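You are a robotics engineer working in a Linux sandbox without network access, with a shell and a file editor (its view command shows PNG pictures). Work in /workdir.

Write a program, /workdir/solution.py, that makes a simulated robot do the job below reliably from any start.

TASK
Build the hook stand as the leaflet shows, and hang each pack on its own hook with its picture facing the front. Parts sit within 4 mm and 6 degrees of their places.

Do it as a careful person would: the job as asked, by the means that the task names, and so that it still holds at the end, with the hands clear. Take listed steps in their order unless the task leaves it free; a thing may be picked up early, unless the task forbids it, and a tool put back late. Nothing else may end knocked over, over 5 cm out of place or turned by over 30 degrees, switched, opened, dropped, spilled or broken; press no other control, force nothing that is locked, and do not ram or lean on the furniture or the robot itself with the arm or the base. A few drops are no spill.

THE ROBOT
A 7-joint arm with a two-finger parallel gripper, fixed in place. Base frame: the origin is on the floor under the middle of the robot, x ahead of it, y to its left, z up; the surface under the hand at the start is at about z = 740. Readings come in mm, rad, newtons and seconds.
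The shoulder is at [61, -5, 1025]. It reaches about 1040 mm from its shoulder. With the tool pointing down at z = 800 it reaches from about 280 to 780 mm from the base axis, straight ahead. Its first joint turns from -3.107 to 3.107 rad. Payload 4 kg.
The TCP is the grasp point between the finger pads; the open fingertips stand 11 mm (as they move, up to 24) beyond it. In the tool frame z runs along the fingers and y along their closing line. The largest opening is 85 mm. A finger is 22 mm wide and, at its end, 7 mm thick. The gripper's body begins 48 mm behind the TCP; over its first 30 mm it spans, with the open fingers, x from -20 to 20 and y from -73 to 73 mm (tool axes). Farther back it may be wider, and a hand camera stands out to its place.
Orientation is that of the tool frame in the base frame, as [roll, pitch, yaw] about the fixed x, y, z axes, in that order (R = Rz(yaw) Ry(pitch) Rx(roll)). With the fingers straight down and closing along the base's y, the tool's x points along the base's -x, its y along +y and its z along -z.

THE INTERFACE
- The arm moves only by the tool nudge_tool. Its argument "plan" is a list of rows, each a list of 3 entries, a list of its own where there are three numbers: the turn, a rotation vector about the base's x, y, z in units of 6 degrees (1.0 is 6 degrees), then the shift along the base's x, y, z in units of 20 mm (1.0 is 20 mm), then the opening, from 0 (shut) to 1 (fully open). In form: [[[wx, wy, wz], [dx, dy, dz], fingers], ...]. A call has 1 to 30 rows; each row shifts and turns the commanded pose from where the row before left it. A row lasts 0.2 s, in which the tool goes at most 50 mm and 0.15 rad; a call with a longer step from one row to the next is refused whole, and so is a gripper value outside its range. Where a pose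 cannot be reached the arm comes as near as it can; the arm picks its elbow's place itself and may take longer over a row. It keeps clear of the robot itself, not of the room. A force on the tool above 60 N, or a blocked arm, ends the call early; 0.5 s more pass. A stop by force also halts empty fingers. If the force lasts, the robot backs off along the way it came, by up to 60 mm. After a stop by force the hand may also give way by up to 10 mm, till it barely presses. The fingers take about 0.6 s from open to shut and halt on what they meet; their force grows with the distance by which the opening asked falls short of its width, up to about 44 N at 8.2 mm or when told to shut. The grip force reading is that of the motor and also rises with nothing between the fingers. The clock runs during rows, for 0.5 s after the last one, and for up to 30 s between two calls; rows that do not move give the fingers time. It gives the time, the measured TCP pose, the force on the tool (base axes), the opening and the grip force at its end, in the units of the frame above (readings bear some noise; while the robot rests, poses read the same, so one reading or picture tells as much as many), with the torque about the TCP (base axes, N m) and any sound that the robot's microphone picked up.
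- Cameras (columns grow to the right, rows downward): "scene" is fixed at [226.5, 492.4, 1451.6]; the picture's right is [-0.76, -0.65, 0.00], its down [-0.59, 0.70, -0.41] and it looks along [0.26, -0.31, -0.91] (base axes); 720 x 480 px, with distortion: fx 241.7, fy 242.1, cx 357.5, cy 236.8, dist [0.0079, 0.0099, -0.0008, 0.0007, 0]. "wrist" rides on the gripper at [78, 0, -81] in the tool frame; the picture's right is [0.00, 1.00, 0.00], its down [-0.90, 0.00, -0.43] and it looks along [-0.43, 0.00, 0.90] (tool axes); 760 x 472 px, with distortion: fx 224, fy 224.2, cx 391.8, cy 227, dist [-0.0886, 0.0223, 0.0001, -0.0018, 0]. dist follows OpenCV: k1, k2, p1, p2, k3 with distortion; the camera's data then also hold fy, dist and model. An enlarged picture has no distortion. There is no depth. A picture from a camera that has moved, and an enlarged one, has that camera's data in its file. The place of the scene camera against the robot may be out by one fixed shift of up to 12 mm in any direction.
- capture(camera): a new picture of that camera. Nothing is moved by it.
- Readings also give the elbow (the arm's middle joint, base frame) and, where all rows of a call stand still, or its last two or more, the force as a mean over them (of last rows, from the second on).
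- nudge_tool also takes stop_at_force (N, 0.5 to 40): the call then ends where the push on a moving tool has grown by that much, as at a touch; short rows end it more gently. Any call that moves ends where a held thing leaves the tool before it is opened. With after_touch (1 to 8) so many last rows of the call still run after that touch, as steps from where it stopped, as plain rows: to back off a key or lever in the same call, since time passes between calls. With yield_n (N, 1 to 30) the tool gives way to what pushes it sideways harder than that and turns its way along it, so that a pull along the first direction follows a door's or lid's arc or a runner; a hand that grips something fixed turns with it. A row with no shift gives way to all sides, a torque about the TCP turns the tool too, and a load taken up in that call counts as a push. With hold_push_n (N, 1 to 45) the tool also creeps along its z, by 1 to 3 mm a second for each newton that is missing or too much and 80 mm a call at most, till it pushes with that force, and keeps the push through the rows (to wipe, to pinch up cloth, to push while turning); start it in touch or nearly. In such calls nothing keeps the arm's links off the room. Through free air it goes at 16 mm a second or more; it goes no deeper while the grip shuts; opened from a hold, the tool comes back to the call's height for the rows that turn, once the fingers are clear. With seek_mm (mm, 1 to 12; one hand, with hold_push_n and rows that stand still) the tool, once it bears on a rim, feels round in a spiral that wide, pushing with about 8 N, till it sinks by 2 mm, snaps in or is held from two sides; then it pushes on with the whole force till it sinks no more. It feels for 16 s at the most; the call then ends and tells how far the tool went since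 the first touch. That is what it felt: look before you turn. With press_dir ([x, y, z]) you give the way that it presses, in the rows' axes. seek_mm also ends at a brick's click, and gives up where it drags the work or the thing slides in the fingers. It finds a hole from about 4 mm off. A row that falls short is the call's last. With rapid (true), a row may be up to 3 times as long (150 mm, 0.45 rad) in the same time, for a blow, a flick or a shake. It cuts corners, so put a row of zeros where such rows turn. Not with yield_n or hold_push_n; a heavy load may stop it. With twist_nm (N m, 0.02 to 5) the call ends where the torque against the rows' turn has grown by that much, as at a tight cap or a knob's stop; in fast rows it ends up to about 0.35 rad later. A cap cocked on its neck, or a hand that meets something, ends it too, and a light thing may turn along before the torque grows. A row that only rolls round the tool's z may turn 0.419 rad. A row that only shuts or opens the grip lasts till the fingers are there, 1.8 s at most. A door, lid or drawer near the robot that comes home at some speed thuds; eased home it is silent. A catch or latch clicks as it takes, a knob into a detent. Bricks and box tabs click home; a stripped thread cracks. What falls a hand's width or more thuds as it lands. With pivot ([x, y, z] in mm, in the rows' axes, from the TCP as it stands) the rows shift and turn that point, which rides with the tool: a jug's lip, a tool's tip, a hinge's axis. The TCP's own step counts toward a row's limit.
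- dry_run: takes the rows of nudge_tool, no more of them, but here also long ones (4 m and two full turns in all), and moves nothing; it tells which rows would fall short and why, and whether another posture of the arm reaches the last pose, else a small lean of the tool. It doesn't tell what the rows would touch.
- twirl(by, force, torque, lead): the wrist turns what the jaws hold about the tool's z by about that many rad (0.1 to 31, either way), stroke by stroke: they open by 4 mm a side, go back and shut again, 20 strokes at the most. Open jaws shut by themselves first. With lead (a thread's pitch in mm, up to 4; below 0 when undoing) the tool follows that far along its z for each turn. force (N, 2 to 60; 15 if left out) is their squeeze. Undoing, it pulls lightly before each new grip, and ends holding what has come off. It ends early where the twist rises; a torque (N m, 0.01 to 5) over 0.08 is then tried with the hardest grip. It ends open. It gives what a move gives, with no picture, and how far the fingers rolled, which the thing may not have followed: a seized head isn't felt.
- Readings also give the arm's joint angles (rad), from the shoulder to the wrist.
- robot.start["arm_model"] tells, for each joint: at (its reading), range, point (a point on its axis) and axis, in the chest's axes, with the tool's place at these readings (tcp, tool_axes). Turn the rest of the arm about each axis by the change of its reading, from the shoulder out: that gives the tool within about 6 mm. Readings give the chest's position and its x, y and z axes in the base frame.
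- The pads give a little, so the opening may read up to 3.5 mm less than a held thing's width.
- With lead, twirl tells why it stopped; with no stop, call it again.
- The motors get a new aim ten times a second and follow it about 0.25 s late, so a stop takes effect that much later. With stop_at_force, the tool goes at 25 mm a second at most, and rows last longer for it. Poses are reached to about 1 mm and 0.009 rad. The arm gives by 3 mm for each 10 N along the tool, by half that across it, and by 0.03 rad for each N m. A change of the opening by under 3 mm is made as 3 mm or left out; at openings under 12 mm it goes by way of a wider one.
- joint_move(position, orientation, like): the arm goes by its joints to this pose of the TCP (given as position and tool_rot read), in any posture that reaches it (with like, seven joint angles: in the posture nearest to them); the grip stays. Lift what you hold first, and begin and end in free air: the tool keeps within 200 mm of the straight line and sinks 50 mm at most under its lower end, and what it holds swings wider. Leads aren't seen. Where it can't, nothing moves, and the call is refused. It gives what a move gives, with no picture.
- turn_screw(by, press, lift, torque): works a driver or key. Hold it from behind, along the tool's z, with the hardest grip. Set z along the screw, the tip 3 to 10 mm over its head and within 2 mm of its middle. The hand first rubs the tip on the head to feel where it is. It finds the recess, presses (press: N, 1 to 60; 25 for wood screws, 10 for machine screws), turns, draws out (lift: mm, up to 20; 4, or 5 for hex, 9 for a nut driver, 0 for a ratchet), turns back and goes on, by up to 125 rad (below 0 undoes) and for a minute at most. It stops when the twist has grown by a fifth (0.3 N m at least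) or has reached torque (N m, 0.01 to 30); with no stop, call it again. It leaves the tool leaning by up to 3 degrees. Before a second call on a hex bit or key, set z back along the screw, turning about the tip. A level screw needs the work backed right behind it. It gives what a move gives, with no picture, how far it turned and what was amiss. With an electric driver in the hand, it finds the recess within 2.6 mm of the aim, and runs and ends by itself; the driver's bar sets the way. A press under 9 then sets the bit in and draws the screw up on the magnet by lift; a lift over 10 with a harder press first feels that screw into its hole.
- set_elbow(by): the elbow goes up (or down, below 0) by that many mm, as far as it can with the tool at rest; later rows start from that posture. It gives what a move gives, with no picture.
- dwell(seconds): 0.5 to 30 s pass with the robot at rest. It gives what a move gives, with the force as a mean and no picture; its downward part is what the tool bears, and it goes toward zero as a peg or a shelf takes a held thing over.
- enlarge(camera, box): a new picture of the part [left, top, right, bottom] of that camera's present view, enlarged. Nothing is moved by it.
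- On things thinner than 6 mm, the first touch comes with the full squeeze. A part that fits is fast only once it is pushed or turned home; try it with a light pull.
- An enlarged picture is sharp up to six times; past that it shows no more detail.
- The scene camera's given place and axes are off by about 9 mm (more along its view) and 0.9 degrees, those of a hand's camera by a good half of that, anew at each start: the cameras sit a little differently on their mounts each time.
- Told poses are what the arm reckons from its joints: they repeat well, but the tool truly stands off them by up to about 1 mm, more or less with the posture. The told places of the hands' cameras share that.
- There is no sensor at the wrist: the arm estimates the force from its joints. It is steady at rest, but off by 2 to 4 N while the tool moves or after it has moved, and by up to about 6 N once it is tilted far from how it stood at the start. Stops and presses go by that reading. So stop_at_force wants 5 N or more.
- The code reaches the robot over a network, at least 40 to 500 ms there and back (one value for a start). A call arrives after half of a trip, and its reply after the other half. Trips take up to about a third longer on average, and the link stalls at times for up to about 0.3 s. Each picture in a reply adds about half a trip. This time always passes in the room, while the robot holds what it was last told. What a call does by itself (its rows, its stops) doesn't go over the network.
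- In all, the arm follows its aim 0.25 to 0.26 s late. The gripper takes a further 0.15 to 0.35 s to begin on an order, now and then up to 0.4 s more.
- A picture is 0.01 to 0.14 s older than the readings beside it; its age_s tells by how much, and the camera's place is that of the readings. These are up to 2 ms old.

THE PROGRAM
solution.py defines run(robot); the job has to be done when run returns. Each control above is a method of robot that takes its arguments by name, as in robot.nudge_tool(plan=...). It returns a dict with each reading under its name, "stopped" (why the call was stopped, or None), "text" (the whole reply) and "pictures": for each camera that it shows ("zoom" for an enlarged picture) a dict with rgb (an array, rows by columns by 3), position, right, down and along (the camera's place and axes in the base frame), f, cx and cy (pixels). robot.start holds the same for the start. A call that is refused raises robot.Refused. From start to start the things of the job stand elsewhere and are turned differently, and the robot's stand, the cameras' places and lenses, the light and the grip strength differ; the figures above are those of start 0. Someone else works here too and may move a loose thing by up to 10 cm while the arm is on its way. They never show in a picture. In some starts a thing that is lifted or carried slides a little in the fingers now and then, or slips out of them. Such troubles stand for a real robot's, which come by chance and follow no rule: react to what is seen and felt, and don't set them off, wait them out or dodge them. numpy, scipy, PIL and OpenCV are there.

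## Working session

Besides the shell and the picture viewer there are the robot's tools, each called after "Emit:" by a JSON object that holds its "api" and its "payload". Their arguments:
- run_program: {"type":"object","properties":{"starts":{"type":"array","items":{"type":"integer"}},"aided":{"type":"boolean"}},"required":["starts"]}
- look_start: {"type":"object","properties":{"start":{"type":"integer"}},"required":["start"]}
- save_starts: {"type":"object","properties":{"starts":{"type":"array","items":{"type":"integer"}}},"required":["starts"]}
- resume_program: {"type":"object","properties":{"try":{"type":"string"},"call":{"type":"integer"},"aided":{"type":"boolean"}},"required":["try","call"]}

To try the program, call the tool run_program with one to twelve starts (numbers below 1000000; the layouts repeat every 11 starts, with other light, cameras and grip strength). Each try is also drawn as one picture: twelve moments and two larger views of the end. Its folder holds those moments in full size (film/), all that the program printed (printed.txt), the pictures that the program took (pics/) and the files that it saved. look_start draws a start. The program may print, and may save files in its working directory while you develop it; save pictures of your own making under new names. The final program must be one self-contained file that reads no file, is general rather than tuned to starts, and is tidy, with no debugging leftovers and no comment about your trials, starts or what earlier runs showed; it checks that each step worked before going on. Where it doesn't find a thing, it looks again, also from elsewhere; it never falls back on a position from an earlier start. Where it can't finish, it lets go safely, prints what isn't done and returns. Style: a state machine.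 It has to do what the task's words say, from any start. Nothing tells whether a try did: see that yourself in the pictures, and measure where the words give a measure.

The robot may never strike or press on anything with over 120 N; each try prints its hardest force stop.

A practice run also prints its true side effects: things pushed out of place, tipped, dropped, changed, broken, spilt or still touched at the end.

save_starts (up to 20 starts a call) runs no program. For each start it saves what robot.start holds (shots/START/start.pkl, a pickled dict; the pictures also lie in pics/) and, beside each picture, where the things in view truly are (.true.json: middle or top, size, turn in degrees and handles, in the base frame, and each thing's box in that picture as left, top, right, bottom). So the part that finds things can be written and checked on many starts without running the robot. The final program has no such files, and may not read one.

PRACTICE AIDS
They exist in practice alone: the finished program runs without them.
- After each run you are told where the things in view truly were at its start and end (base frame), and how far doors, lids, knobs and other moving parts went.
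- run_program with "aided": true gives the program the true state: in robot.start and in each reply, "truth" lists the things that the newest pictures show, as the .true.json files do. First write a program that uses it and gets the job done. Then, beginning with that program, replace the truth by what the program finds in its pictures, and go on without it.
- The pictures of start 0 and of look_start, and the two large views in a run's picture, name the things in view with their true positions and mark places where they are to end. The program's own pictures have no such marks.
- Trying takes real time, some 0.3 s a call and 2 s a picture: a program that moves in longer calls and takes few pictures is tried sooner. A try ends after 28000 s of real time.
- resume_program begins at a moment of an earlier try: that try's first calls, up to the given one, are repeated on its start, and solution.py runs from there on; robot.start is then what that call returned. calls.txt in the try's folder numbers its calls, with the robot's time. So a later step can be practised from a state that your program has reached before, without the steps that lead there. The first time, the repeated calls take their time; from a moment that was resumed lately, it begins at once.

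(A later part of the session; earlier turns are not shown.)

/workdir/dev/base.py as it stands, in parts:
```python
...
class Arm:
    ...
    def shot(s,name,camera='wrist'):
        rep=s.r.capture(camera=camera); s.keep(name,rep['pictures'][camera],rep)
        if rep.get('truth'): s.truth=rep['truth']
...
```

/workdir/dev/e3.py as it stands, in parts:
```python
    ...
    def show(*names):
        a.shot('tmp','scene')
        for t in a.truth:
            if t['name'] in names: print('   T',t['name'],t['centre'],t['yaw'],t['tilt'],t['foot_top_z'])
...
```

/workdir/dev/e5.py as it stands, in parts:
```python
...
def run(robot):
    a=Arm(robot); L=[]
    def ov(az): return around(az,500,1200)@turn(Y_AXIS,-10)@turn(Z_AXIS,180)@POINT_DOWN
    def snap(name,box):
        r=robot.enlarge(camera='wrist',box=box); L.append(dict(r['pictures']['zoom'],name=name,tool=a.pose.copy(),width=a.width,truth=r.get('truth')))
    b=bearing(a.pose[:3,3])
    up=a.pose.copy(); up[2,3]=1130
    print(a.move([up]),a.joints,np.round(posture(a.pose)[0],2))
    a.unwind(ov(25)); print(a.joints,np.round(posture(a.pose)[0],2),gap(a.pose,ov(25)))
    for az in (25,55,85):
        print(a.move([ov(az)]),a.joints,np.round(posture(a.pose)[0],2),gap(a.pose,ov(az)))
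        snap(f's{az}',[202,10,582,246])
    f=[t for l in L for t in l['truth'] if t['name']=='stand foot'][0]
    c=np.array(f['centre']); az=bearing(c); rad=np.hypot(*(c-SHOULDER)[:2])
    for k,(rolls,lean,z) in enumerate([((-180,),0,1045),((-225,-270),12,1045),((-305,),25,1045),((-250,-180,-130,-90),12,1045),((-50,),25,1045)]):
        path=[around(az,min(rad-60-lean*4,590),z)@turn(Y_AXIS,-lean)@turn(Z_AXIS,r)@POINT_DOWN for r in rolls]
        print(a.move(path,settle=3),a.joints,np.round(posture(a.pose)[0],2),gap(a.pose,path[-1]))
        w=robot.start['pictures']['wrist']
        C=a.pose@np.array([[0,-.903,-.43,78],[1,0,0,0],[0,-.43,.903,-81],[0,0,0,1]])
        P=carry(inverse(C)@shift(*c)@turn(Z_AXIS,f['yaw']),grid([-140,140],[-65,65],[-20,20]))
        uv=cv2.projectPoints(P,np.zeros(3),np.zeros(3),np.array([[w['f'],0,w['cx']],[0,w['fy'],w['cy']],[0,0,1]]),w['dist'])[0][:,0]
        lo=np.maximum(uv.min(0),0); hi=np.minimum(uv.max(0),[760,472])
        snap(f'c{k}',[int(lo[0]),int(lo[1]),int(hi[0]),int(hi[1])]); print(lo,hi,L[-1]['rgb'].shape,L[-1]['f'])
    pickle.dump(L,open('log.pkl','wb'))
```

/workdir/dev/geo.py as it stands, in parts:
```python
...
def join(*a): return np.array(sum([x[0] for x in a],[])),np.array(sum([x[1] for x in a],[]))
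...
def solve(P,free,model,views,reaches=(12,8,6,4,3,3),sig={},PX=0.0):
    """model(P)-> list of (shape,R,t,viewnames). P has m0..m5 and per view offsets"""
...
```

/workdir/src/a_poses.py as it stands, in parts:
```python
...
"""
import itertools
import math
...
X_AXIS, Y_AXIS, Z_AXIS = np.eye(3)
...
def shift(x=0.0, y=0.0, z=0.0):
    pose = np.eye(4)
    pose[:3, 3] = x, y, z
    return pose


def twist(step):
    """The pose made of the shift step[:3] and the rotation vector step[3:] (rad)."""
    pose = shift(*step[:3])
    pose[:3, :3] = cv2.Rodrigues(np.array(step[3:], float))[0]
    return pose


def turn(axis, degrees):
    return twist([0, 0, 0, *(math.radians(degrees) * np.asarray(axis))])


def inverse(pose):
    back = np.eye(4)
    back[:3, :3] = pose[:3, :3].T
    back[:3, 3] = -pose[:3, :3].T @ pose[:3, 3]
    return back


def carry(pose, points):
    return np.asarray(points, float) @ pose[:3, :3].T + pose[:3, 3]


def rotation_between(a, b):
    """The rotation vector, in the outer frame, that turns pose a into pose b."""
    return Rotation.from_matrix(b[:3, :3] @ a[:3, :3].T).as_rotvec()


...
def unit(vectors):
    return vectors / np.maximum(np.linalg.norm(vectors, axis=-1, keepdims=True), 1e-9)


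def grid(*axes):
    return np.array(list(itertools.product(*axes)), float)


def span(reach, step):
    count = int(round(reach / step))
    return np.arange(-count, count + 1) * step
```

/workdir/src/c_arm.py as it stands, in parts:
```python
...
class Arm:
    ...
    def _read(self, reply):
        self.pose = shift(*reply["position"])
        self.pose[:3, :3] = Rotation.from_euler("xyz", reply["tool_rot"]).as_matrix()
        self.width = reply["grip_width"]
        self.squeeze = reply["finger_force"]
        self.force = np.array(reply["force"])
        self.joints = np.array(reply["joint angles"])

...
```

View /workdir/v/a.jpg

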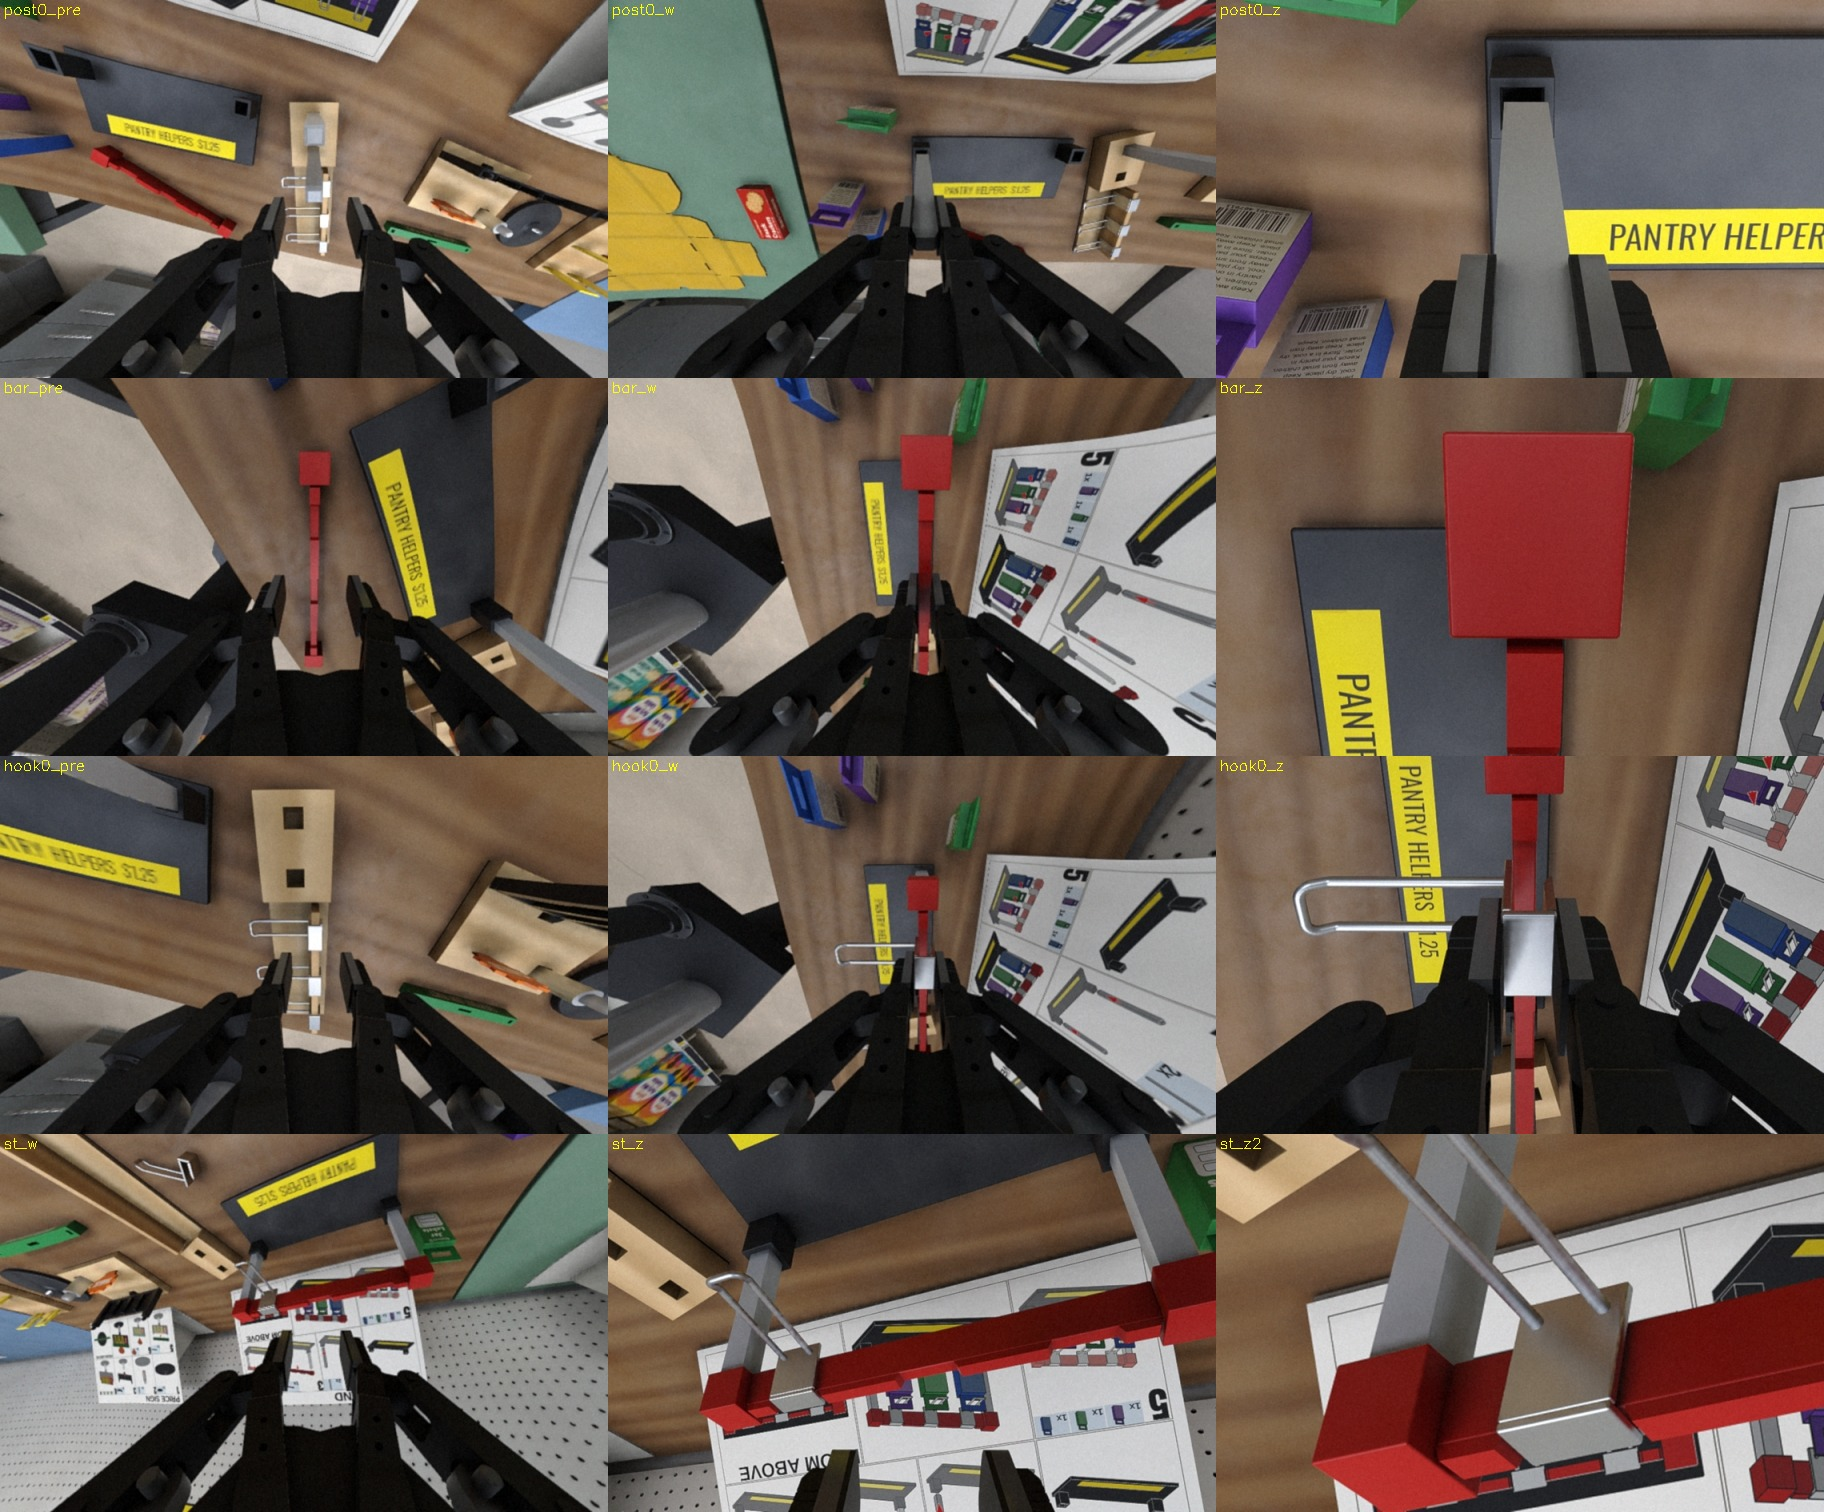

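View /workdir/v/b.jpg

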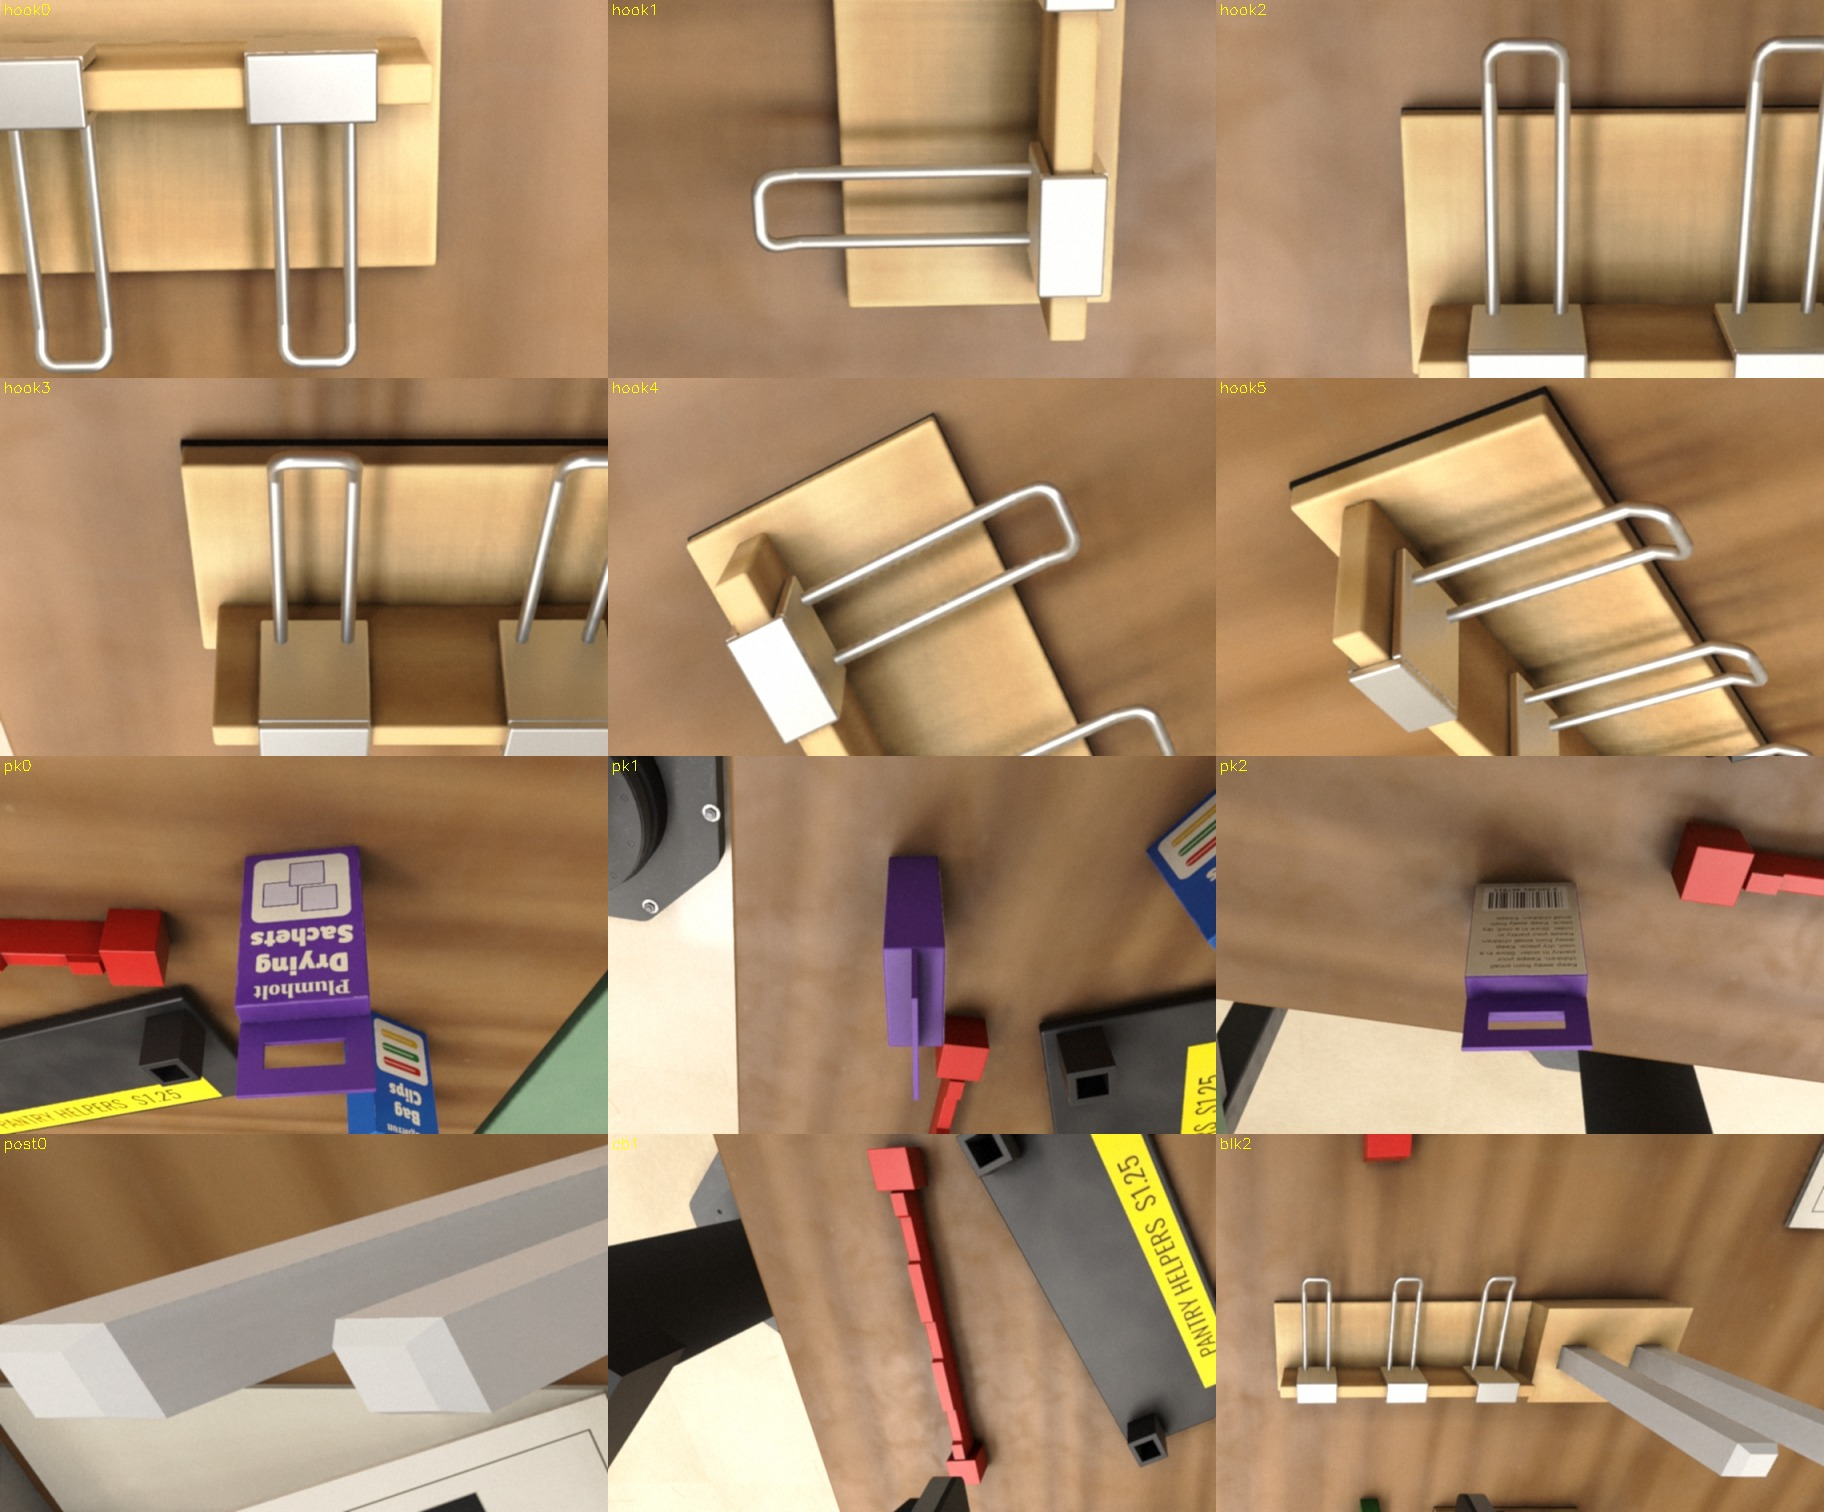

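```bash
cd /workdir; cat > src/b_shapes.py <<'E'


# ---------------------------------------------------------------------------- shapes

def box_distance(points, boxes):
    """Distance from each point to the nearest box; below zero inside a box."""
    beyond = np.maximum(boxes[:, :, 0] - points[:, None], points[:, None] - boxes[:, :, 1])
    outside = np.sqrt((np.maximum(beyond, 0) ** 2).sum(2))
    return (outside + np.minimum(beyond.max(2), 0)).min(1)


def ring(x0, x1, y0, y1, z):
    return [(x0, y0, z), (x1, y0, z), (x1, y1, z), (x0, y1, z), (x0, y0, z)]


def both_sides(boxes, axis):
    """The boxes and their mirror images across this axis."""
    boxes = np.array(boxes, float).reshape(-1, 3, 2)
    mirrored = boxes.copy()
    mirrored[:, axis] = -boxes[:, axis, ::-1]
    return np.vstack([boxes, mirrored]).reshape(-1, 6).tolist()


class Shape:
    """Boxes (x0, x1, y0, y1, z0, z1), lines and round wires, sampled along their edges."""

    def __init__(self, boxes, lines=(), wires=(), creases=True, spacing=2.0):
        self.boxes = np.array(boxes, float).reshape(-1, 3, 2)
        self.spacing = spacing
        rows = [self._creases()] if creases else []
        for paths, radii in ((lines, [0.0]), (wires, [-WIRE_RADIUS, WIRE_RADIUS])):
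            rows += [self._samples(a, b, radius) for path in paths for radius in radii
                     for a, b in zip(path, path[1:])]
        rows = np.vstack(rows)
        self.points, self.tangents, self.radii = rows[:, :3], rows[:, 3:6], rows[:, 6]
        self.corners = grid(*zip(self.points.min(0), self.points.max(0)))
        self.middle = self.corners.mean(0)
        self.radius = np.linalg.norm(self.corners[0] - self.middle)

    def _samples(self, a, b, radius=0.0):
        a, b = np.array(a, float), np.array(b, float)
        count = max(1, round(np.linalg.norm(b - a) / self.spacing))
        points = a + np.outer((np.arange(count) + 0.5) / count, b - a)
        return np.hstack([points, np.tile([*unit(b - a), radius], (count, 1))])

    def _creases(self):
        """Samples of those box edges that are edges of the whole solid."""
        rows = []
        for box in self.boxes:
            for a, b in itertools.combinations(grid(*box), 2):
                if np.count_nonzero(a - b) == 1:
                    samples = self._samples(a, b)
                    quarters = grid(*[[0] if along else [-0.1, 0.1] for along in a - b])
                    filled = sum(box_distance(samples[:, :3] + quarter, self.boxes) < 0
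                                 for quarter in quarters)
                    rows.append(samples[filled % 2 == 1])
        return np.vstack(rows)


class Body:
    """A shape at a pose."""

    def __init__(self, shape, pose):
        self.shape, self.pose = shape, pose

    @property
    def middle(self):
        return carry(self.pose, self.shape.middle)

    @property
    def lowest(self):
        return (self.shape.points @ self.pose[2, :3]).min() + self.pose[2, 3]

    def blocks(self, eye, points):
        """Which of the points this body hides from the eye."""
        back = inverse(self.pose)
        eye = carry(back, eye)
        slope = 1 / (carry(back, points) - eye + 1e-9)[:, None]
        low = (self.shape.boxes[:, :, 0] + 0.2 - eye) * slope
        high = (self.shape.boxes[:, :, 1] - 0.2 - eye) * slope
        enter, leave = np.minimum(low, high).max(2), np.maximum(low, high).min(2)
        return ((enter < leave) & (leave > 0) & (enter < 1)).any(1)

    def clearance(self, other, enough=30.0):
        """The gap to another body, told up to `enough`."""
        least = enough
        for a, b in ((self, other), (other, self)):
            relative = inverse(b.pose) @ a.pose
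            bounds = b.shape.corners[[0, -1]].T[None]
            if box_distance(carry(relative, [a.shape.middle]), bounds) > a.shape.radius + least:
                break
            points = carry(relative, a.shape.points)
            points = points[box_distance(points, bounds) < least]
            if len(points):
                least = min(least, box_distance(points, b.shape.boxes).min())
        return least


def fingertip(opening):
    """How far the fingertips stand beyond the TCP."""
    return math.sqrt(57.5 ** 2 - (opening / 2 - 5.5) ** 2) - 33


@functools.lru_cache(maxsize=None)
def hand_shape(opening):
    half, tip = opening / 2, fingertip(opening)
    finger = [(-11, 11, half, half + 7.5, tip - 37.5, tip),
              (-9, 9, half + 7, half + 13, tip - 38, tip - 17),
              (-13.5, 13.5, half + 2, half + 31, tip - 57, tip - 38)]
    for share in np.linspace(0, 1, 5):
        y, z = 13.2 + share * (half - 5.5), -77.5 + share * (tip + 33)
        finger.append((-19.5, 19.5, y - 7, y + 7, z - 7, z + 7))
        y, z = 62 + share * (half - 37), -87 + share * (tip + 37)
        finger.append((-13.5, 13.5, y - 8, y + 8, z - 8, z + 7))
    body = [(-37.5, 37.5, -37.5, 37.5, -150, -63), (-47, 47, -47, 47, -350, -150),
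            (-62, -37, -18, 18, -135, -95), (40, 85, -46, 46, -175, -140),
            (37, 68, -13, 13, -125, -95), (68, 101, -13, 13, -110, -75)]
    return Shape(both_sides(finger, 1) + body, spacing=4.0)


def hand_at(tool, opening):
    return Body(hand_shape(round(opening)), tool)


def post_shape():
    levels = [ring(-r, r, -r, r, z) for r, z in ((5, -75), (7.5, -71), (7.5, 71), (5, 75))]
    return Shape([(-7.5, 7.5, -7.5, 7.5, -71, 71), (-5, 5, -5, 5, -75, 75)],
                 lines=levels + list(zip(*levels))[:4], creases=False)


def leaflet_shape():
    """A leaning sheet whose lower edge lies along x, with steps of boxes under it."""
    steps = [(-210, 210, 0.53 * z + 1, 193, z - 12, z) for z in range(12, 265, 12)]
    sheet = [(-210, 0, 0), (210, 0, 0), (210, 140, 264), (-210, 140, 264), (-210, 0, 0)]
    return Shape(steps, lines=[sheet], creases=False, spacing=5.0)


# The front of every part faces its own -y.
WIRE_RADIUS = 1.5
FOOT = Shape([(-130, 130, -55, 55, 0, 10)] + both_sides(
    [(103, 127, 23, 27, 10, 42), (103, 127, 43, 47, 10, 42),
     (103, 107, 27, 43, 10, 42), (123, 127, 27, 43, 10, 42)], 0),
    lines=[ring(-100.8, 100.8, -50.5, -21.8, 10.2)])
POST = post_shape()
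BAR = Shape([(-103, 103, -4.25, 4.25, 1, 21)] + both_sides(
    [(103, 127, -12, 12, 0, 25), (16, 56, -4.25, 4.25, 21, 25),
     (88, 103, -4.25, 4.25, 21, 25)], 0))
HOOK = Shape([(-13, 13, -7, 7, -3, 0), (-13, 13, -7, -4.5, -32, -3), (-13, 13, 4.5, 7, -16, -3)],
             wires=[[(-8, -7, -26), (-8, -59, -26), (-8, -65, -23.5), (-6, -67, -22.5),
                     (6, -67, -22.5), (8, -65, -23.5), (8, -59, -26), (8, -7, -26)]])
PACK = Shape([(-23, 23, -11, 11, 0, 75), (-23, 23, -1, 1, 75, 84), (-23, 23, -1, 1, 94, 104)]
             + both_sides([(14, 23, -1, 1, 84, 94)], 0))
BLOCK = Shape([(-132.5, 132.5, -32.5, 32.5, 0, 8.5), (-132.5, -41.5, -32.5, 32.5, 8.5, 31),
               (-37, 127, 13.5, 21.5, 8.5, 45)])
LEAFLET = leaflet_shape()
E
sed -i 's/^import itertools/import functools\nimport itertools/' src/a_poses.py
cat > dev/col.py <<'E'
import pickle,cv2,numpy as np,sys
exec(open('src/a_poses.py').read()+open('src/b_shapes.py').read())
print([len(s.points) for s in (FOOT,POST,BAR,HOOK,PACK,BLOCK,LEAFLET,hand_shape(40))])
ims=[]
for s in list(range(11))+[24]:
    L=pickle.load(open(f'runs/008_start{s}/log.pkl','rb'))
    rgb=np.vstack([l['rgb'] for l in L[:3]]).astype(np.float32)
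    b=cv2.GaussianBlur(rgb,(0,0),1.2)
    mn,mx=b.min(2),b.max(2)
    m=(mn>np.percentile(mn,85))&(mx<250)
    w=np.median(b[m],0); print(s,w,np.round(w/w.max(),2))
    im=np.clip(L[1]['rgb']/w*w.mean(),0,255).astype(np.uint8)
    ims.append(cv2.resize(im[...,::-1],(456,284),interpolation=cv2.INTER_AREA))
cv2.imwrite('v/a.jpg',np.vstack([np.hstack(ims[i:i+4]) for i in (0,4,8)]))
E
python3 dev/col.py
```

```text
[1566, 412, 828, 356, 520, 1198, 288, 2015]
0 [198.12927 198.32321 199.13724] [0.99 1.   1.  ]
1 [186.00227 176.8272  166.25142] [1.   0.95 0.89]
2 [207.68217 190.18991 167.84631] [1.   0.92 0.81]
3 [198.71698 190.40573 188.16539] [1.   0.96 0.95]
4 [227.7729  226.51245 213.03148] [1.   0.99 0.94]
5 [194.51561 184.96957 175.83188] [1.   0.95 0.9 ]
6 [240.56064 224.00214 202.93826] [1.   0.93 0.84]
7 [222.29602 210.59305 191.64061] [1.   0.95 0.86]
8 [227.18983 214.16219 184.40323] [1.   0.94 0.81]
9 [229.63998 206.44629 173.00166] [1.   0.9  0.75]
10 [223.61847 228.04158 233.93768] [0.96 0.97 1.  ]
24 [210.26575 201.4486  181.79433] [1.   0.96 0.86]
```

View /workdir/v/a.jpg

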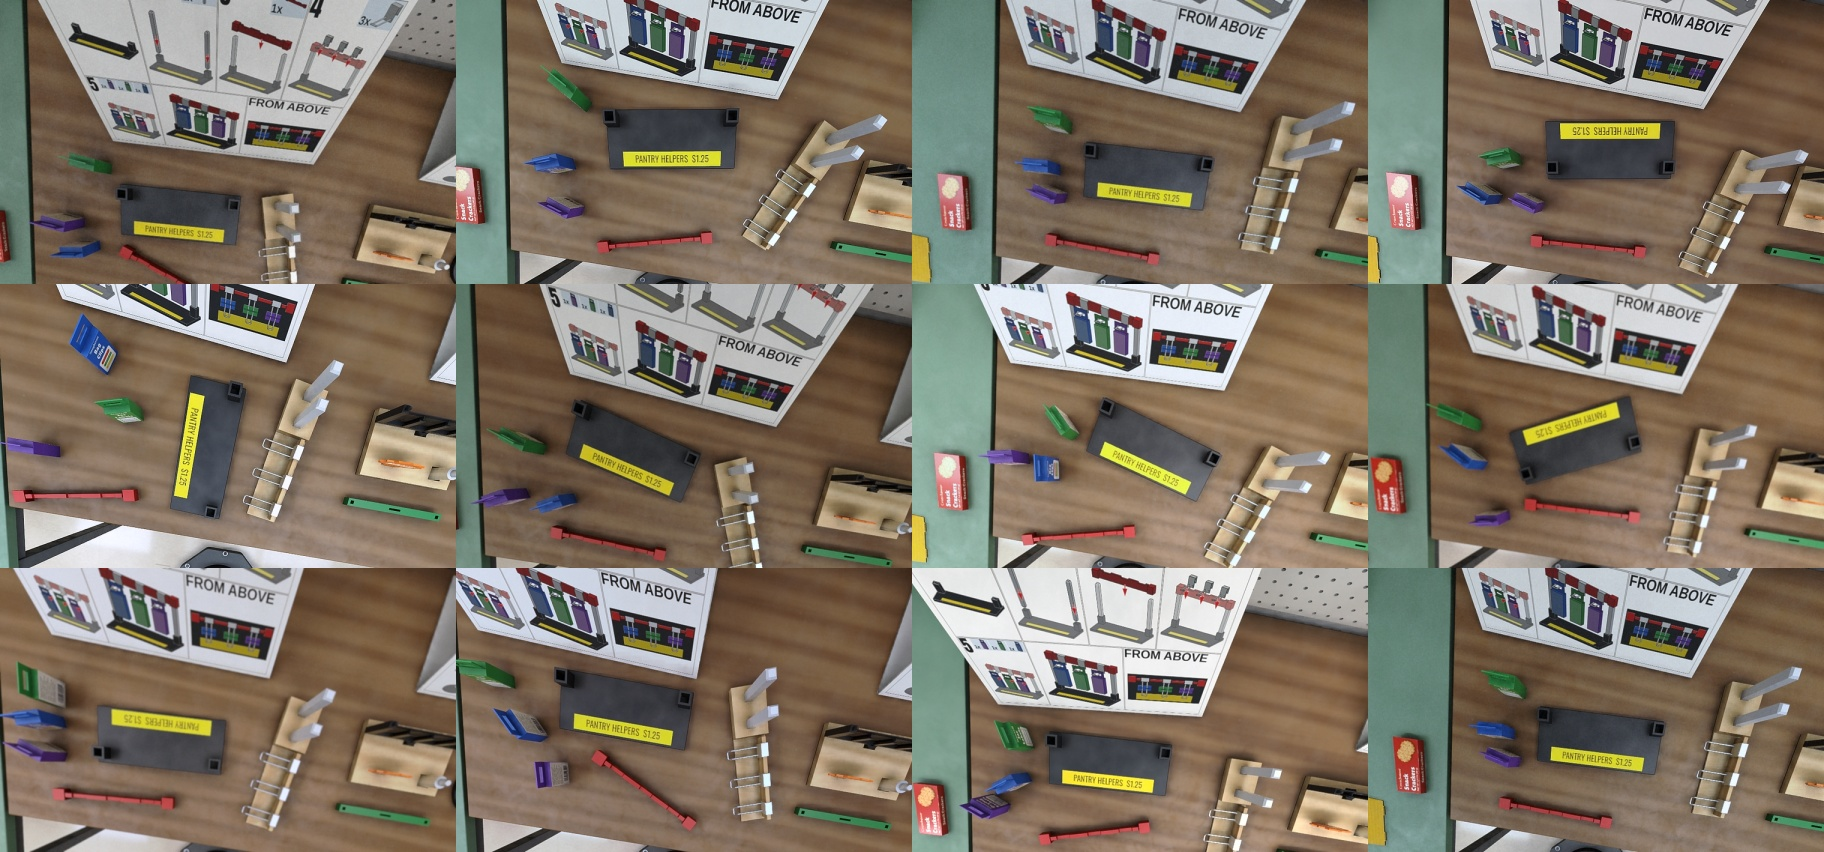

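```bash
cd /workdir; cat > src/d_vision.py <<'E'


# ---------------------------------------------------------------------------- vision

# Hue (degrees), saturation and brightness (share of white) of each colour.
COLOURS = {
    "yellow": ((48, 75), (0.55, 1), (0.45, 9)),
    "red": ((-18, 10), (0.38, 1), (0.15, 9)),
    "blue": ((198, 238), (0.45, 1), (0.12, 9)),
    "green": ((100, 150), (0.45, 1), (0.12, 9)),
    "purple": ((248, 292), (0.35, 1), (0.12, 9)),
    "pine": ((26, 48), (0.22, 0.65), (0.72, 9)),
    "wood": ((12, 42), (0.18, 0.8), (0.2, 0.8)),
    "pale": ((-30, 330), (0, 0.17), (0.55, 9)),
}
MAP_CELL = 3.0


def sample(image, pixels):
    """Values of the image at a two-dimensional array of pixel positions."""
    return cv2.remap(image, pixels.astype(np.float32), None, cv2.INTER_LINEAR,
                     borderMode=cv2.BORDER_REPLICATE)


def white_of(pictures):
    """The colour that white things have under this light."""
    rgb = np.vstack([picture.rgb[::4, ::4].reshape(-1, 3) for picture in pictures])
    rgb = rgb[rgb.max(1) < 252]
    return np.median(rgb[rgb.min(1) >= np.percentile(rgb.min(1), 88)], axis=0)


class Picture:
    """An undistorted picture from the hand camera."""

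    def __init__(self, shot, hand, mount):
        axes = np.transpose([shot["right"], shot["down"], shot["along"]])
        self.pose = shift(*shot["position"])
        self.pose[:3, :3] = Rotation.from_matrix(axes).as_matrix()
        self.pose = self.pose @ mount
        self.rgb, self.hand = shot["rgb"], hand
        self.focal, self.centre = shot["f"], np.array([shot["cx"], shot["cy"]])
        self.size = np.array(self.rgb.shape[1::-1])
        self._tones = {}

    @property
    def eye(self):
        return self.pose[:3, 3]

    def project(self, points):
        seen = carry(inverse(self.pose), points)
        return self.centre + self.focal * seen[..., :2] / np.maximum(seen[..., 2:], 1.0)

    def inside(self, pixels, margin=4):
        return ((pixels > margin) & (pixels < self.size - 1 - margin)).all(-1)

    def tone(self, blur):
        if blur not in self._tones:
            self._tones[blur] = cv2.GaussianBlur(np.sqrt(self.rgb + np.float32(4)), (0, 0), blur)
        return self._tones[blur]

    def mask(self, colour, white):
        balanced = (self.tone(1) ** 2 - 4) / np.float32(white)
        hsv = cv2.cvtColor(np.maximum(balanced, 0), cv2.COLOR_RGB2HSV)
        hsv[..., 0] = (hsv[..., 0] + 30) % 360 - 30
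        low, high = np.transpose(COLOURS[colour])
        return ((hsv >= low) & (hsv <= high)).all(2).astype(np.float32)

    def unhidden(self, points, bodies):
        """Indices of the points that are in the picture with nothing in front."""
        index = np.flatnonzero(self.inside(self.project(points)))
        for body in [*bodies, self.hand]:
            index = index[~body.blocks(self.eye, points[index])]
        return index


class Outline:
    """The edges of a body that a picture should show."""

    def __init__(self, picture, body, others, limit=400):
        shape = body.shape
        points = carry(body.pose, shape.points)
        tangents = shape.tangents @ body.pose[:3, :3].T
        across = unit(np.cross(tangents, points - picture.eye))
        points = points + across * shape.radii[:, None]
        index = picture.unhidden(points, [body, *others])
        stride = max(1, math.ceil(len(index) / limit))
        index = index[::stride]
        self.picture, self.points = picture, points[index]
        self.pixels = picture.project(self.points)
        ahead = picture.project(self.points + 0.1 * tangents[index]) - self.pixels
        self.along = unit(ahead)
        self.normals = self.along @ [[0, 1], [-1, 0]]
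        self.depth = carry(inverse(picture.pose), self.points)[:, 2]
        self.grain = self.depth / picture.focal
        # Each sample counts by its length on view, and an edge against the background
        # counts more than one between two faces.
        beyond = self.points + 60 * unit(self.points - picture.eye)
        backed = np.all([body.blocks(picture.eye, beyond + side * across[index])
                         for side in (-0.8, 0.8)], axis=0)
        length = np.linalg.norm(ahead, axis=1) * 10 * self.grain * shape.spacing * stride
        self.weights = length * np.where(backed & (shape.radii[index] == 0), 0.35, 1.0)

    def _blur(self, millimetres):
        return 2 ** int(np.clip(np.log2(millimetres / np.median(self.grain)), 0, 3))

    def support(self, motions, tolerance):
        """For each motion of the body, the length of outline that then lies on edges."""
        blur = self._blur(tolerance * 0.7)
        tone = self.picture.tone(blur)
        moved = self.points @ motions[:, :3, :3].transpose(0, 2, 1) + motions[:, None, :3, 3]
        pixels = self.picture.project(moved)
        across, along = (np.linalg.norm(sample(tone, pixels + 1.3 * blur * way)
                                        - sample(tone, pixels - 1.3 * blur * way), axis=2)
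                         for way in (self.normals, self.along))
        contrast = np.maximum(across - along, 0)
        return (contrast / (contrast + 1.2) * self.picture.inside(pixels)) @ self.weights

    def offsets(self, reach):
        """How far (mm) the likeliest edge lies from each sample, and how clear it is."""
        blur = self._blur(reach / 3)
        limit = max(2.5 * blur, reach / np.median(self.grain))
        steps = span(limit + 1.5 * blur, blur / 2)
        line = self.pixels[:, None] + steps[:, None] * self.normals[:, None]
        profile = sum(sample(self.picture.tone(blur), line + k * self.along[:, None])
                      for k in (-3, -1, 1, 3)) / 4
        slope = np.linalg.norm(profile[:, 4:] - profile[:, :-4], axis=2)
        before, here, after, steps = slope[:, :-2], slope[:, 1:-1], slope[:, 2:], steps[3:-3]
        merit = ((here > before) & (here >= after)) * np.minimum(here, 1.5)
        merit = merit * np.exp(-1.5 * (steps / limit) ** 2)
        best = np.arange(len(merit)), merit.argmax(1)
        bend = np.minimum(before[best] - 2 * here[best] + after[best], -1e-6)
        offset = steps[best[1]] + np.clip(0.25 * (before[best] - after[best]) / bend, -1, 1) * blur
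        return offset * self.grain, np.clip((here[best] - 0.15) / 0.5, 0, 1) * (merit[best] > 0)

    def slopes(self, frame):
        """How the samples move across their edges with a twist of this frame."""
        camera = self.picture.pose
        skew = -((self.pixels - self.picture.centre) * self.normals).sum(1) / self.picture.focal
        push = np.column_stack([self.normals, skew]) @ camera[:3, :3].T @ frame[:3, :3]
        return np.hstack([push, np.cross(carry(inverse(frame), self.points), push)])


def outlines(body, pictures, others, limit=400):
    found = [Outline(picture, body, others, limit) for picture in pictures]
    return [outline for outline in found if len(outline.points) >= 6]


def agreement(body, pictures, others):
    """The share of the body's outline that lies on edges, and the length on view."""
    hit = total = 0.0
    for outline in outlines(body, pictures, others):
        tolerance = 0.35 + np.median(outline.grain)
        offset, clarity = outline.offsets(2 * tolerance)
        hit += outline.weights @ (clarity * (np.abs(offset) < tolerance))
        total += outline.weights.sum()
    return hit / max(total, 1.0), total


def refine(body, frame, freedom, pictures, others, reaches, mount_freedom=np.zeros(6)):
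    """Moves the body onto the edges, by twists of `frame` about as large as `freedom`.

    With mount_freedom the camera may move on its mount as well; that change is returned.
    """
    prior = 1 / (np.concatenate([freedom, mount_freedom]) + 1e-6) ** 2
    total, mount = np.zeros(12), np.eye(4)
    for reach in reaches:
        rows = []
        for outline in outlines(body, pictures, others):
            offset, clarity = outline.offsets(reach)
            noise = np.hypot(0.15, 0.5 * outline.grain)
            rows.append(np.column_stack([
                outline.slopes(frame), -outline.slopes(outline.picture.pose), offset,
                np.maximum(reach / 3, 2 * noise), clarity * outline.weights / (20 * noise ** 2)]))
        if not rows:
            break
        rows = np.vstack(rows)
        slopes, (offset, scale, trust), step = rows[:, :12], rows[:, 12:].T, np.zeros(12)
        for softness in (3, 2, 1.5, 1, 1, 1):
            weight = trust / (1 + ((offset - slopes @ step) / (softness * scale)) ** 2) ** 2
            step = np.linalg.solve((slopes.T * weight) @ slopes + np.diag(prior),
                                   (slopes.T * weight) @ offset - prior * total)
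        total += step
        body.pose = frame @ twist(step[:6]) @ inverse(frame) @ body.pose
        mount = mount @ twist(step[6:])
        for picture in pictures:
            picture.pose = picture.pose @ twist(step[6:])
    return mount


def locate(body, frame, freedom, pictures, others):
    """Searches round the body's pose for its outline.  Returns the body as found, rated.

    `freedom` gives the shifts (mm) along and the turns (degrees) about the axes of `frame`.
    """
    freedom = np.array([*freedom[:3], *np.radians(freedom[3:])])
    lever = np.linalg.norm(carry(body.pose, body.shape.points) - frame[:3, 3], axis=1).max()
    scales = np.array([1, 1, 1, *[1.5 / lever] * 3])
    step = 1.0
    while np.prod([len(span(f, step * s)) for f, s in zip(freedom, scales)]) > 2500:
        step *= 1.15
    twists = grid(*[span(f, step * s) for f, s in zip(freedom, scales)])
    motions = np.tile(np.eye(4), (len(twists), 1, 1))
    motions[:, :3, :3] = Rotation.from_rotvec(twists[:, 3:]).as_matrix()
    motions[:, :3, 3] = twists[:, :3]
    motions = frame @ motions @ inverse(frame)
    support = sum((outline.support(motions, step)
                   for outline in outlines(body, pictures, others, 160)), np.zeros(len(twists)))
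    support *= 1 - 0.03 * ((twists / (freedom + 1e-6)) ** 2).sum(1)
    found = Body(body.shape, motions[support.argmax()] @ body.pose)
    refine(found, frame, freedom, pictures, others, (1.6 * step, step, 0.7, 0.5))
    found.rating, found.on_view = agreement(found, pictures, others)
    return found


class TopView:
    """A map of the bench, made by laying the pictures onto level planes."""

    def __init__(self, pictures, white):
        self.pictures, self.white = pictures, white
        eyes = np.array([picture.eye[:2] for picture in pictures])
        self.origin = eyes.min(0) - 400
        xs, ys = (np.arange(a, b, MAP_CELL) for a, b in zip(self.origin, eyes.max(0) + 400))
        self.cells = np.dstack(np.meshgrid(xs, ys))

    def share(self, colour, z):
        """For each cell at this height, the share of its views that show the colour."""
        points = np.dstack([self.cells, np.full(self.cells.shape[:2], z)])
        hits = views = 0.0
        for picture in self.pictures:
            pixels = picture.project(points)
            seen = picture.inside(pixels, 0)
            hits = hits + seen * sample(picture.mask(colour, self.white), pixels)
            views = views + seen
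        return np.float32(hits / np.maximum(views, 1))

    def patches(self, colour, z, length, width, count):
        """Poses of the best matches for a level rectangle of this colour."""
        share = self.share(colour, z)
        offsets = span(math.hypot(length, width) / 2 + 18, MAP_CELL)
        x, y = np.meshgrid(offsets, offsets)
        angles = np.arange(0, 180, min(15, 600 / length))
        matches = []
        for angle in np.radians(angles):
            beyond = np.maximum(np.abs(x * np.cos(angle) + y * np.sin(angle)) - length / 2,
                                np.abs(y * np.cos(angle) - x * np.sin(angle)) - width / 2)
            core, rim = beyond <= 0, (beyond > 3) & (beyond < 15)
            matches.append(cv2.filter2D(share, -1, np.float32(core / core.sum() - rim / rim.sum())))
        best, turned = np.max(matches, 0), np.argmax(matches, 0)
        poses = []
        while len(poses) < count and best.max() > 0.12:
            cell = np.unravel_index(best.argmax(), best.shape)
            poses.append(shift(*self.cells[cell], z) @ turn(Z_AXIS, angles[turned[cell]]))
            best[np.linalg.norm(self.cells - self.cells[cell], axis=2) < 0.6 * length] = 0
        return poses
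E
cat > dev/lib.py <<'E'
import pickle,sys,time,glob
_src=''.join(open(f).read() for f in sorted(glob.glob('/workdir/src/*.py')))
exec(compile(_src,'all','exec'))
np.set_printoptions(precision=2,suppress=True,linewidth=180)
def tpose(t,off=(0,0,0)):
    return shift(t['centre'][0],t['centre'][1],t['foot_top_z'][0])@turn(Z_AXIS,t['yaw'])@shift(*off)
def yaw_of(p): return math.degrees(math.atan2(p[1,0],p[0,0]))
def overlay(pic,bodies,others=()):
    im=pic.rgb[:,:,::-1].copy()
    for b in bodies:
        o=Outline(pic,b,[x for x in list(bodies)+list(others) if x is not b],4000)
        for u in o.pixels: cv2.circle(im,(int(round(u[0]*8)),int(round(u[1]*8))),6,(255,255,0),-1,8,3)
    return im
def sheet(ims,cols,sc,out='a'):
    ims=[cv2.resize(i,(int(760*sc),int(473*sc)),interpolation=cv2.INTER_AREA) for i in ims]
    while len(ims)%cols: ims.append(ims[0]*0)
    cv2.imwrite(f'/workdir/v/{out}.jpg',np.vstack([np.hstack(ims[i:i+cols]) for i in range(0,len(ims),cols)]),[1,92])
E
cat > dev/t2.py <<'E'
exec(open('/workdir/dev/lib.py').read())
for s in list(range(11))+[24]:
    L=pickle.load(open(f'runs/008_start{s}/log.pkl','rb'))
    T={t['name']:t for l in L for t in l['truth']}
    P=[Picture(l,hand_at(l['tool'],l['width']),np.eye(4)) for l in L]
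    t0=time.time()
    white=white_of(P[:3]); tv=TopView(P[:3],white)
    c=[]
    for p in tv.patches('yellow',750,201,29,2):
        for a in (0,180):
            b=Body(FOOT,p@turn(Z_AXIS,a)@shift(0,36,-10))
            pic=min(P[:3],key=lambda q:np.linalg.norm(q.project(b.middle)-q.size/2))
            c.append(locate(b,shift(*b.middle),(15,15,15,1,1,4),[pic],[]))
    foot=max(c,key=lambda b:b.rating)
    r=[round(b.rating,2) for b in c]
    # calibrate
    foot=Body(FOOT,shift(*foot.pose[:2,3],740)@turn(Z_AXIS,yaw_of(foot.pose)))
    each=[locate(foot,shift(*foot.middle),(25,25,18,1.5,1.5,3),[p],[]) for p in P[3:]]
    from scipy.optimize import least_squares
    def res(x):
        F=shift(*x[6:9])@foot.pose@turn(Z_AXIS,x[9]); out=[x[:3]/20,x[3:6]*3,[x[8]/10]]
        for p,e in zip(P[3:],each):
            out.append((carry(inverse(p.pose@twist(x[:6]))@F,FOOT.corners)-carry(inverse(p.pose)@e.pose,FOOT.corners)).ravel())
        return np.concatenate(out)
    x=least_squares(res,np.zeros(10),loss='soft_l1').x
    foot.pose=shift(*x[6:9])@foot.pose@turn(Z_AXIS,x[9])
    for p in P: p.pose=p.pose@twist(x[:6])
    m=refine(foot,shift(*foot.middle),(10,10,5,0,0,.1),P[3:],[],(4,3,2,1.5,1,.7,.5),np.array([10,10,10,.02,.02,.02]))
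    for p in P[:3]: p.pose=p.pose@m
    m=twist(x[:6])@m
    tp=tpose(T['stand foot'])
    print(s,r,[round(e.rating,2) for e in each],'err',foot.pose[:3,3]-tp[:3,3],round(yaw_of(foot.pose)-yaw_of(tp),1),'mount',m[:3,3],np.degrees(rotation_between(np.eye(4),m)),np.array([agreement(foot,[p],[])[0] for p in P]),round(time.time()-t0,1))
    pickle.dump(m,open(f'runs/008_start{s}/mount.pkl','wb'))
E
python3 dev/t2.py 2>&1 | sed 's/np.float64//g'
```

```text
0 [0.0, 0.0, 0.0, 0.0] [0.0, 0.0, 0.0, 0.0, 0.0] err [-85.78 -87.29 -18.35] 174.8 mount [ 0.    0.06 -0.1 ] [-0. -0.  0.] [0. 0. 0. 0. 0. 0. 0. 0.] 1.5
1 [0.0, 0.0, 0.0, 0.0] [0.0, 0.0, 0.0, 0.0, 0.0] err [-83.87 -95.93 -18.35] 174.8 mount [-0.    0.06 -0.1 ] [-0.  0.  0.] [0. 0. 0. 0. 0. 0. 0. 0.] 1.2
2 [0.0, 0.0, 0.0, 0.0] [0.0, 0.0, 0.0, 0.0, 0.0] err [ -82.38 -101.99  -18.34] 175.8 mount [-0.    0.06 -0.1 ] [-0. -0.  0.] [0. 0. 0. 0. 0. 0. 0. 0.] 1.1
3 [0.0, 0.0, 0.0, 0.0] [0.0, 0.0, 0.0, 0.0, 0.0] err [-39.71 -36.25 -18.34] -8.2 mount [ 0.    0.06 -0.1 ] [-0. -0.  0.] [0. 0. 0. 0. 0. 0. 0. 0.] 1.2
4 [0.0, 0.0, 0.0, 0.0] [0.0, 0.0, 0.0, 0.0, 0.0] err [-88.34  16.47 -18.34] 175.3 mount [ 0.01  0.06 -0.1 ] [-0. -0.  0.] [0. 0. 0. 0. 0. 0. 0. 0.] 1.1
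5 [0.0, 0.0, 0.0, 0.0] [0.0, 0.0, 0.0, 0.0, 0.0] err [-109.68  -72.88  -18.34] 173.9 mount [ 0.    0.06 -0.1 ] [-0. -0.  0.] [0. 0. 0. 0. 0. 0. 0. 0.] 1.0
6 [0.0, 0.0, 0.0, 0.0] [0.0, 0.0, 0.0, 0.0, 0.0] err [-95.49 -80.87 -18.34] 173.9 mount [ 0.    0.06 -0.1 ] [-0. -0.  0.] [0. 0. 0. 0. 0. 0. 0. 0.] 1.1
7 [0.0, 0.0, 0.0, 0.0] [0.0, 0.0, 0.0, 0.0, 0.0] err [-44.39 -46.97 -18.34] -5.3 mount [ 0.    0.06 -0.11] [-0. -0.  0.] [0. 0. 0. 0. 0. 0. 0. 0.] 1.1
8 [0.0, 0.0, 0.0, 0.0] [0.0, 0.0, 0.0, 0.0, 0.0] err [-37.99 -33.76 -18.34] -7.2 mount [ 0.    0.06 -0.1 ] [ 0. -0.  0.] [0. 0. 0. 0. 0. 0. 0. 0.] 1.1
9 [0.0, 0.0, 0.0, 0.0] [0.0, 0.0, 0.0, 0.0, 0.0] err [-96.03 -93.65 -18.34] 172.8 mount [ 0.    0.06 -0.1 ] [-0. -0.  0.] [0. 0. 0. 0. 0. 0. 0. 0.] 1.3
10 [0.0, 0.0, 0.0, 0.0] [0.0, 0.0, 0.0, 0.0, 0.0] err [-82.59 -89.26 -18.34] 172.8 mount [ 0.    0.06 -0.1 ] [-0. -0.  0.] [0. 0. 0. 0. 0. 0. 0. 0.] 1.1
24 [0.0, 0.0, 0.0, 0.0] [0.0, 0.0, 0.0, 0.0, 0.0] err [-81.09 -88.25 -18.34] 172.8 mount [-0.    0.06 -0.1 ] [-0. -0.  0.] [0. 0. 0. 0. 0. 0. 0. 0.] 1.1
```

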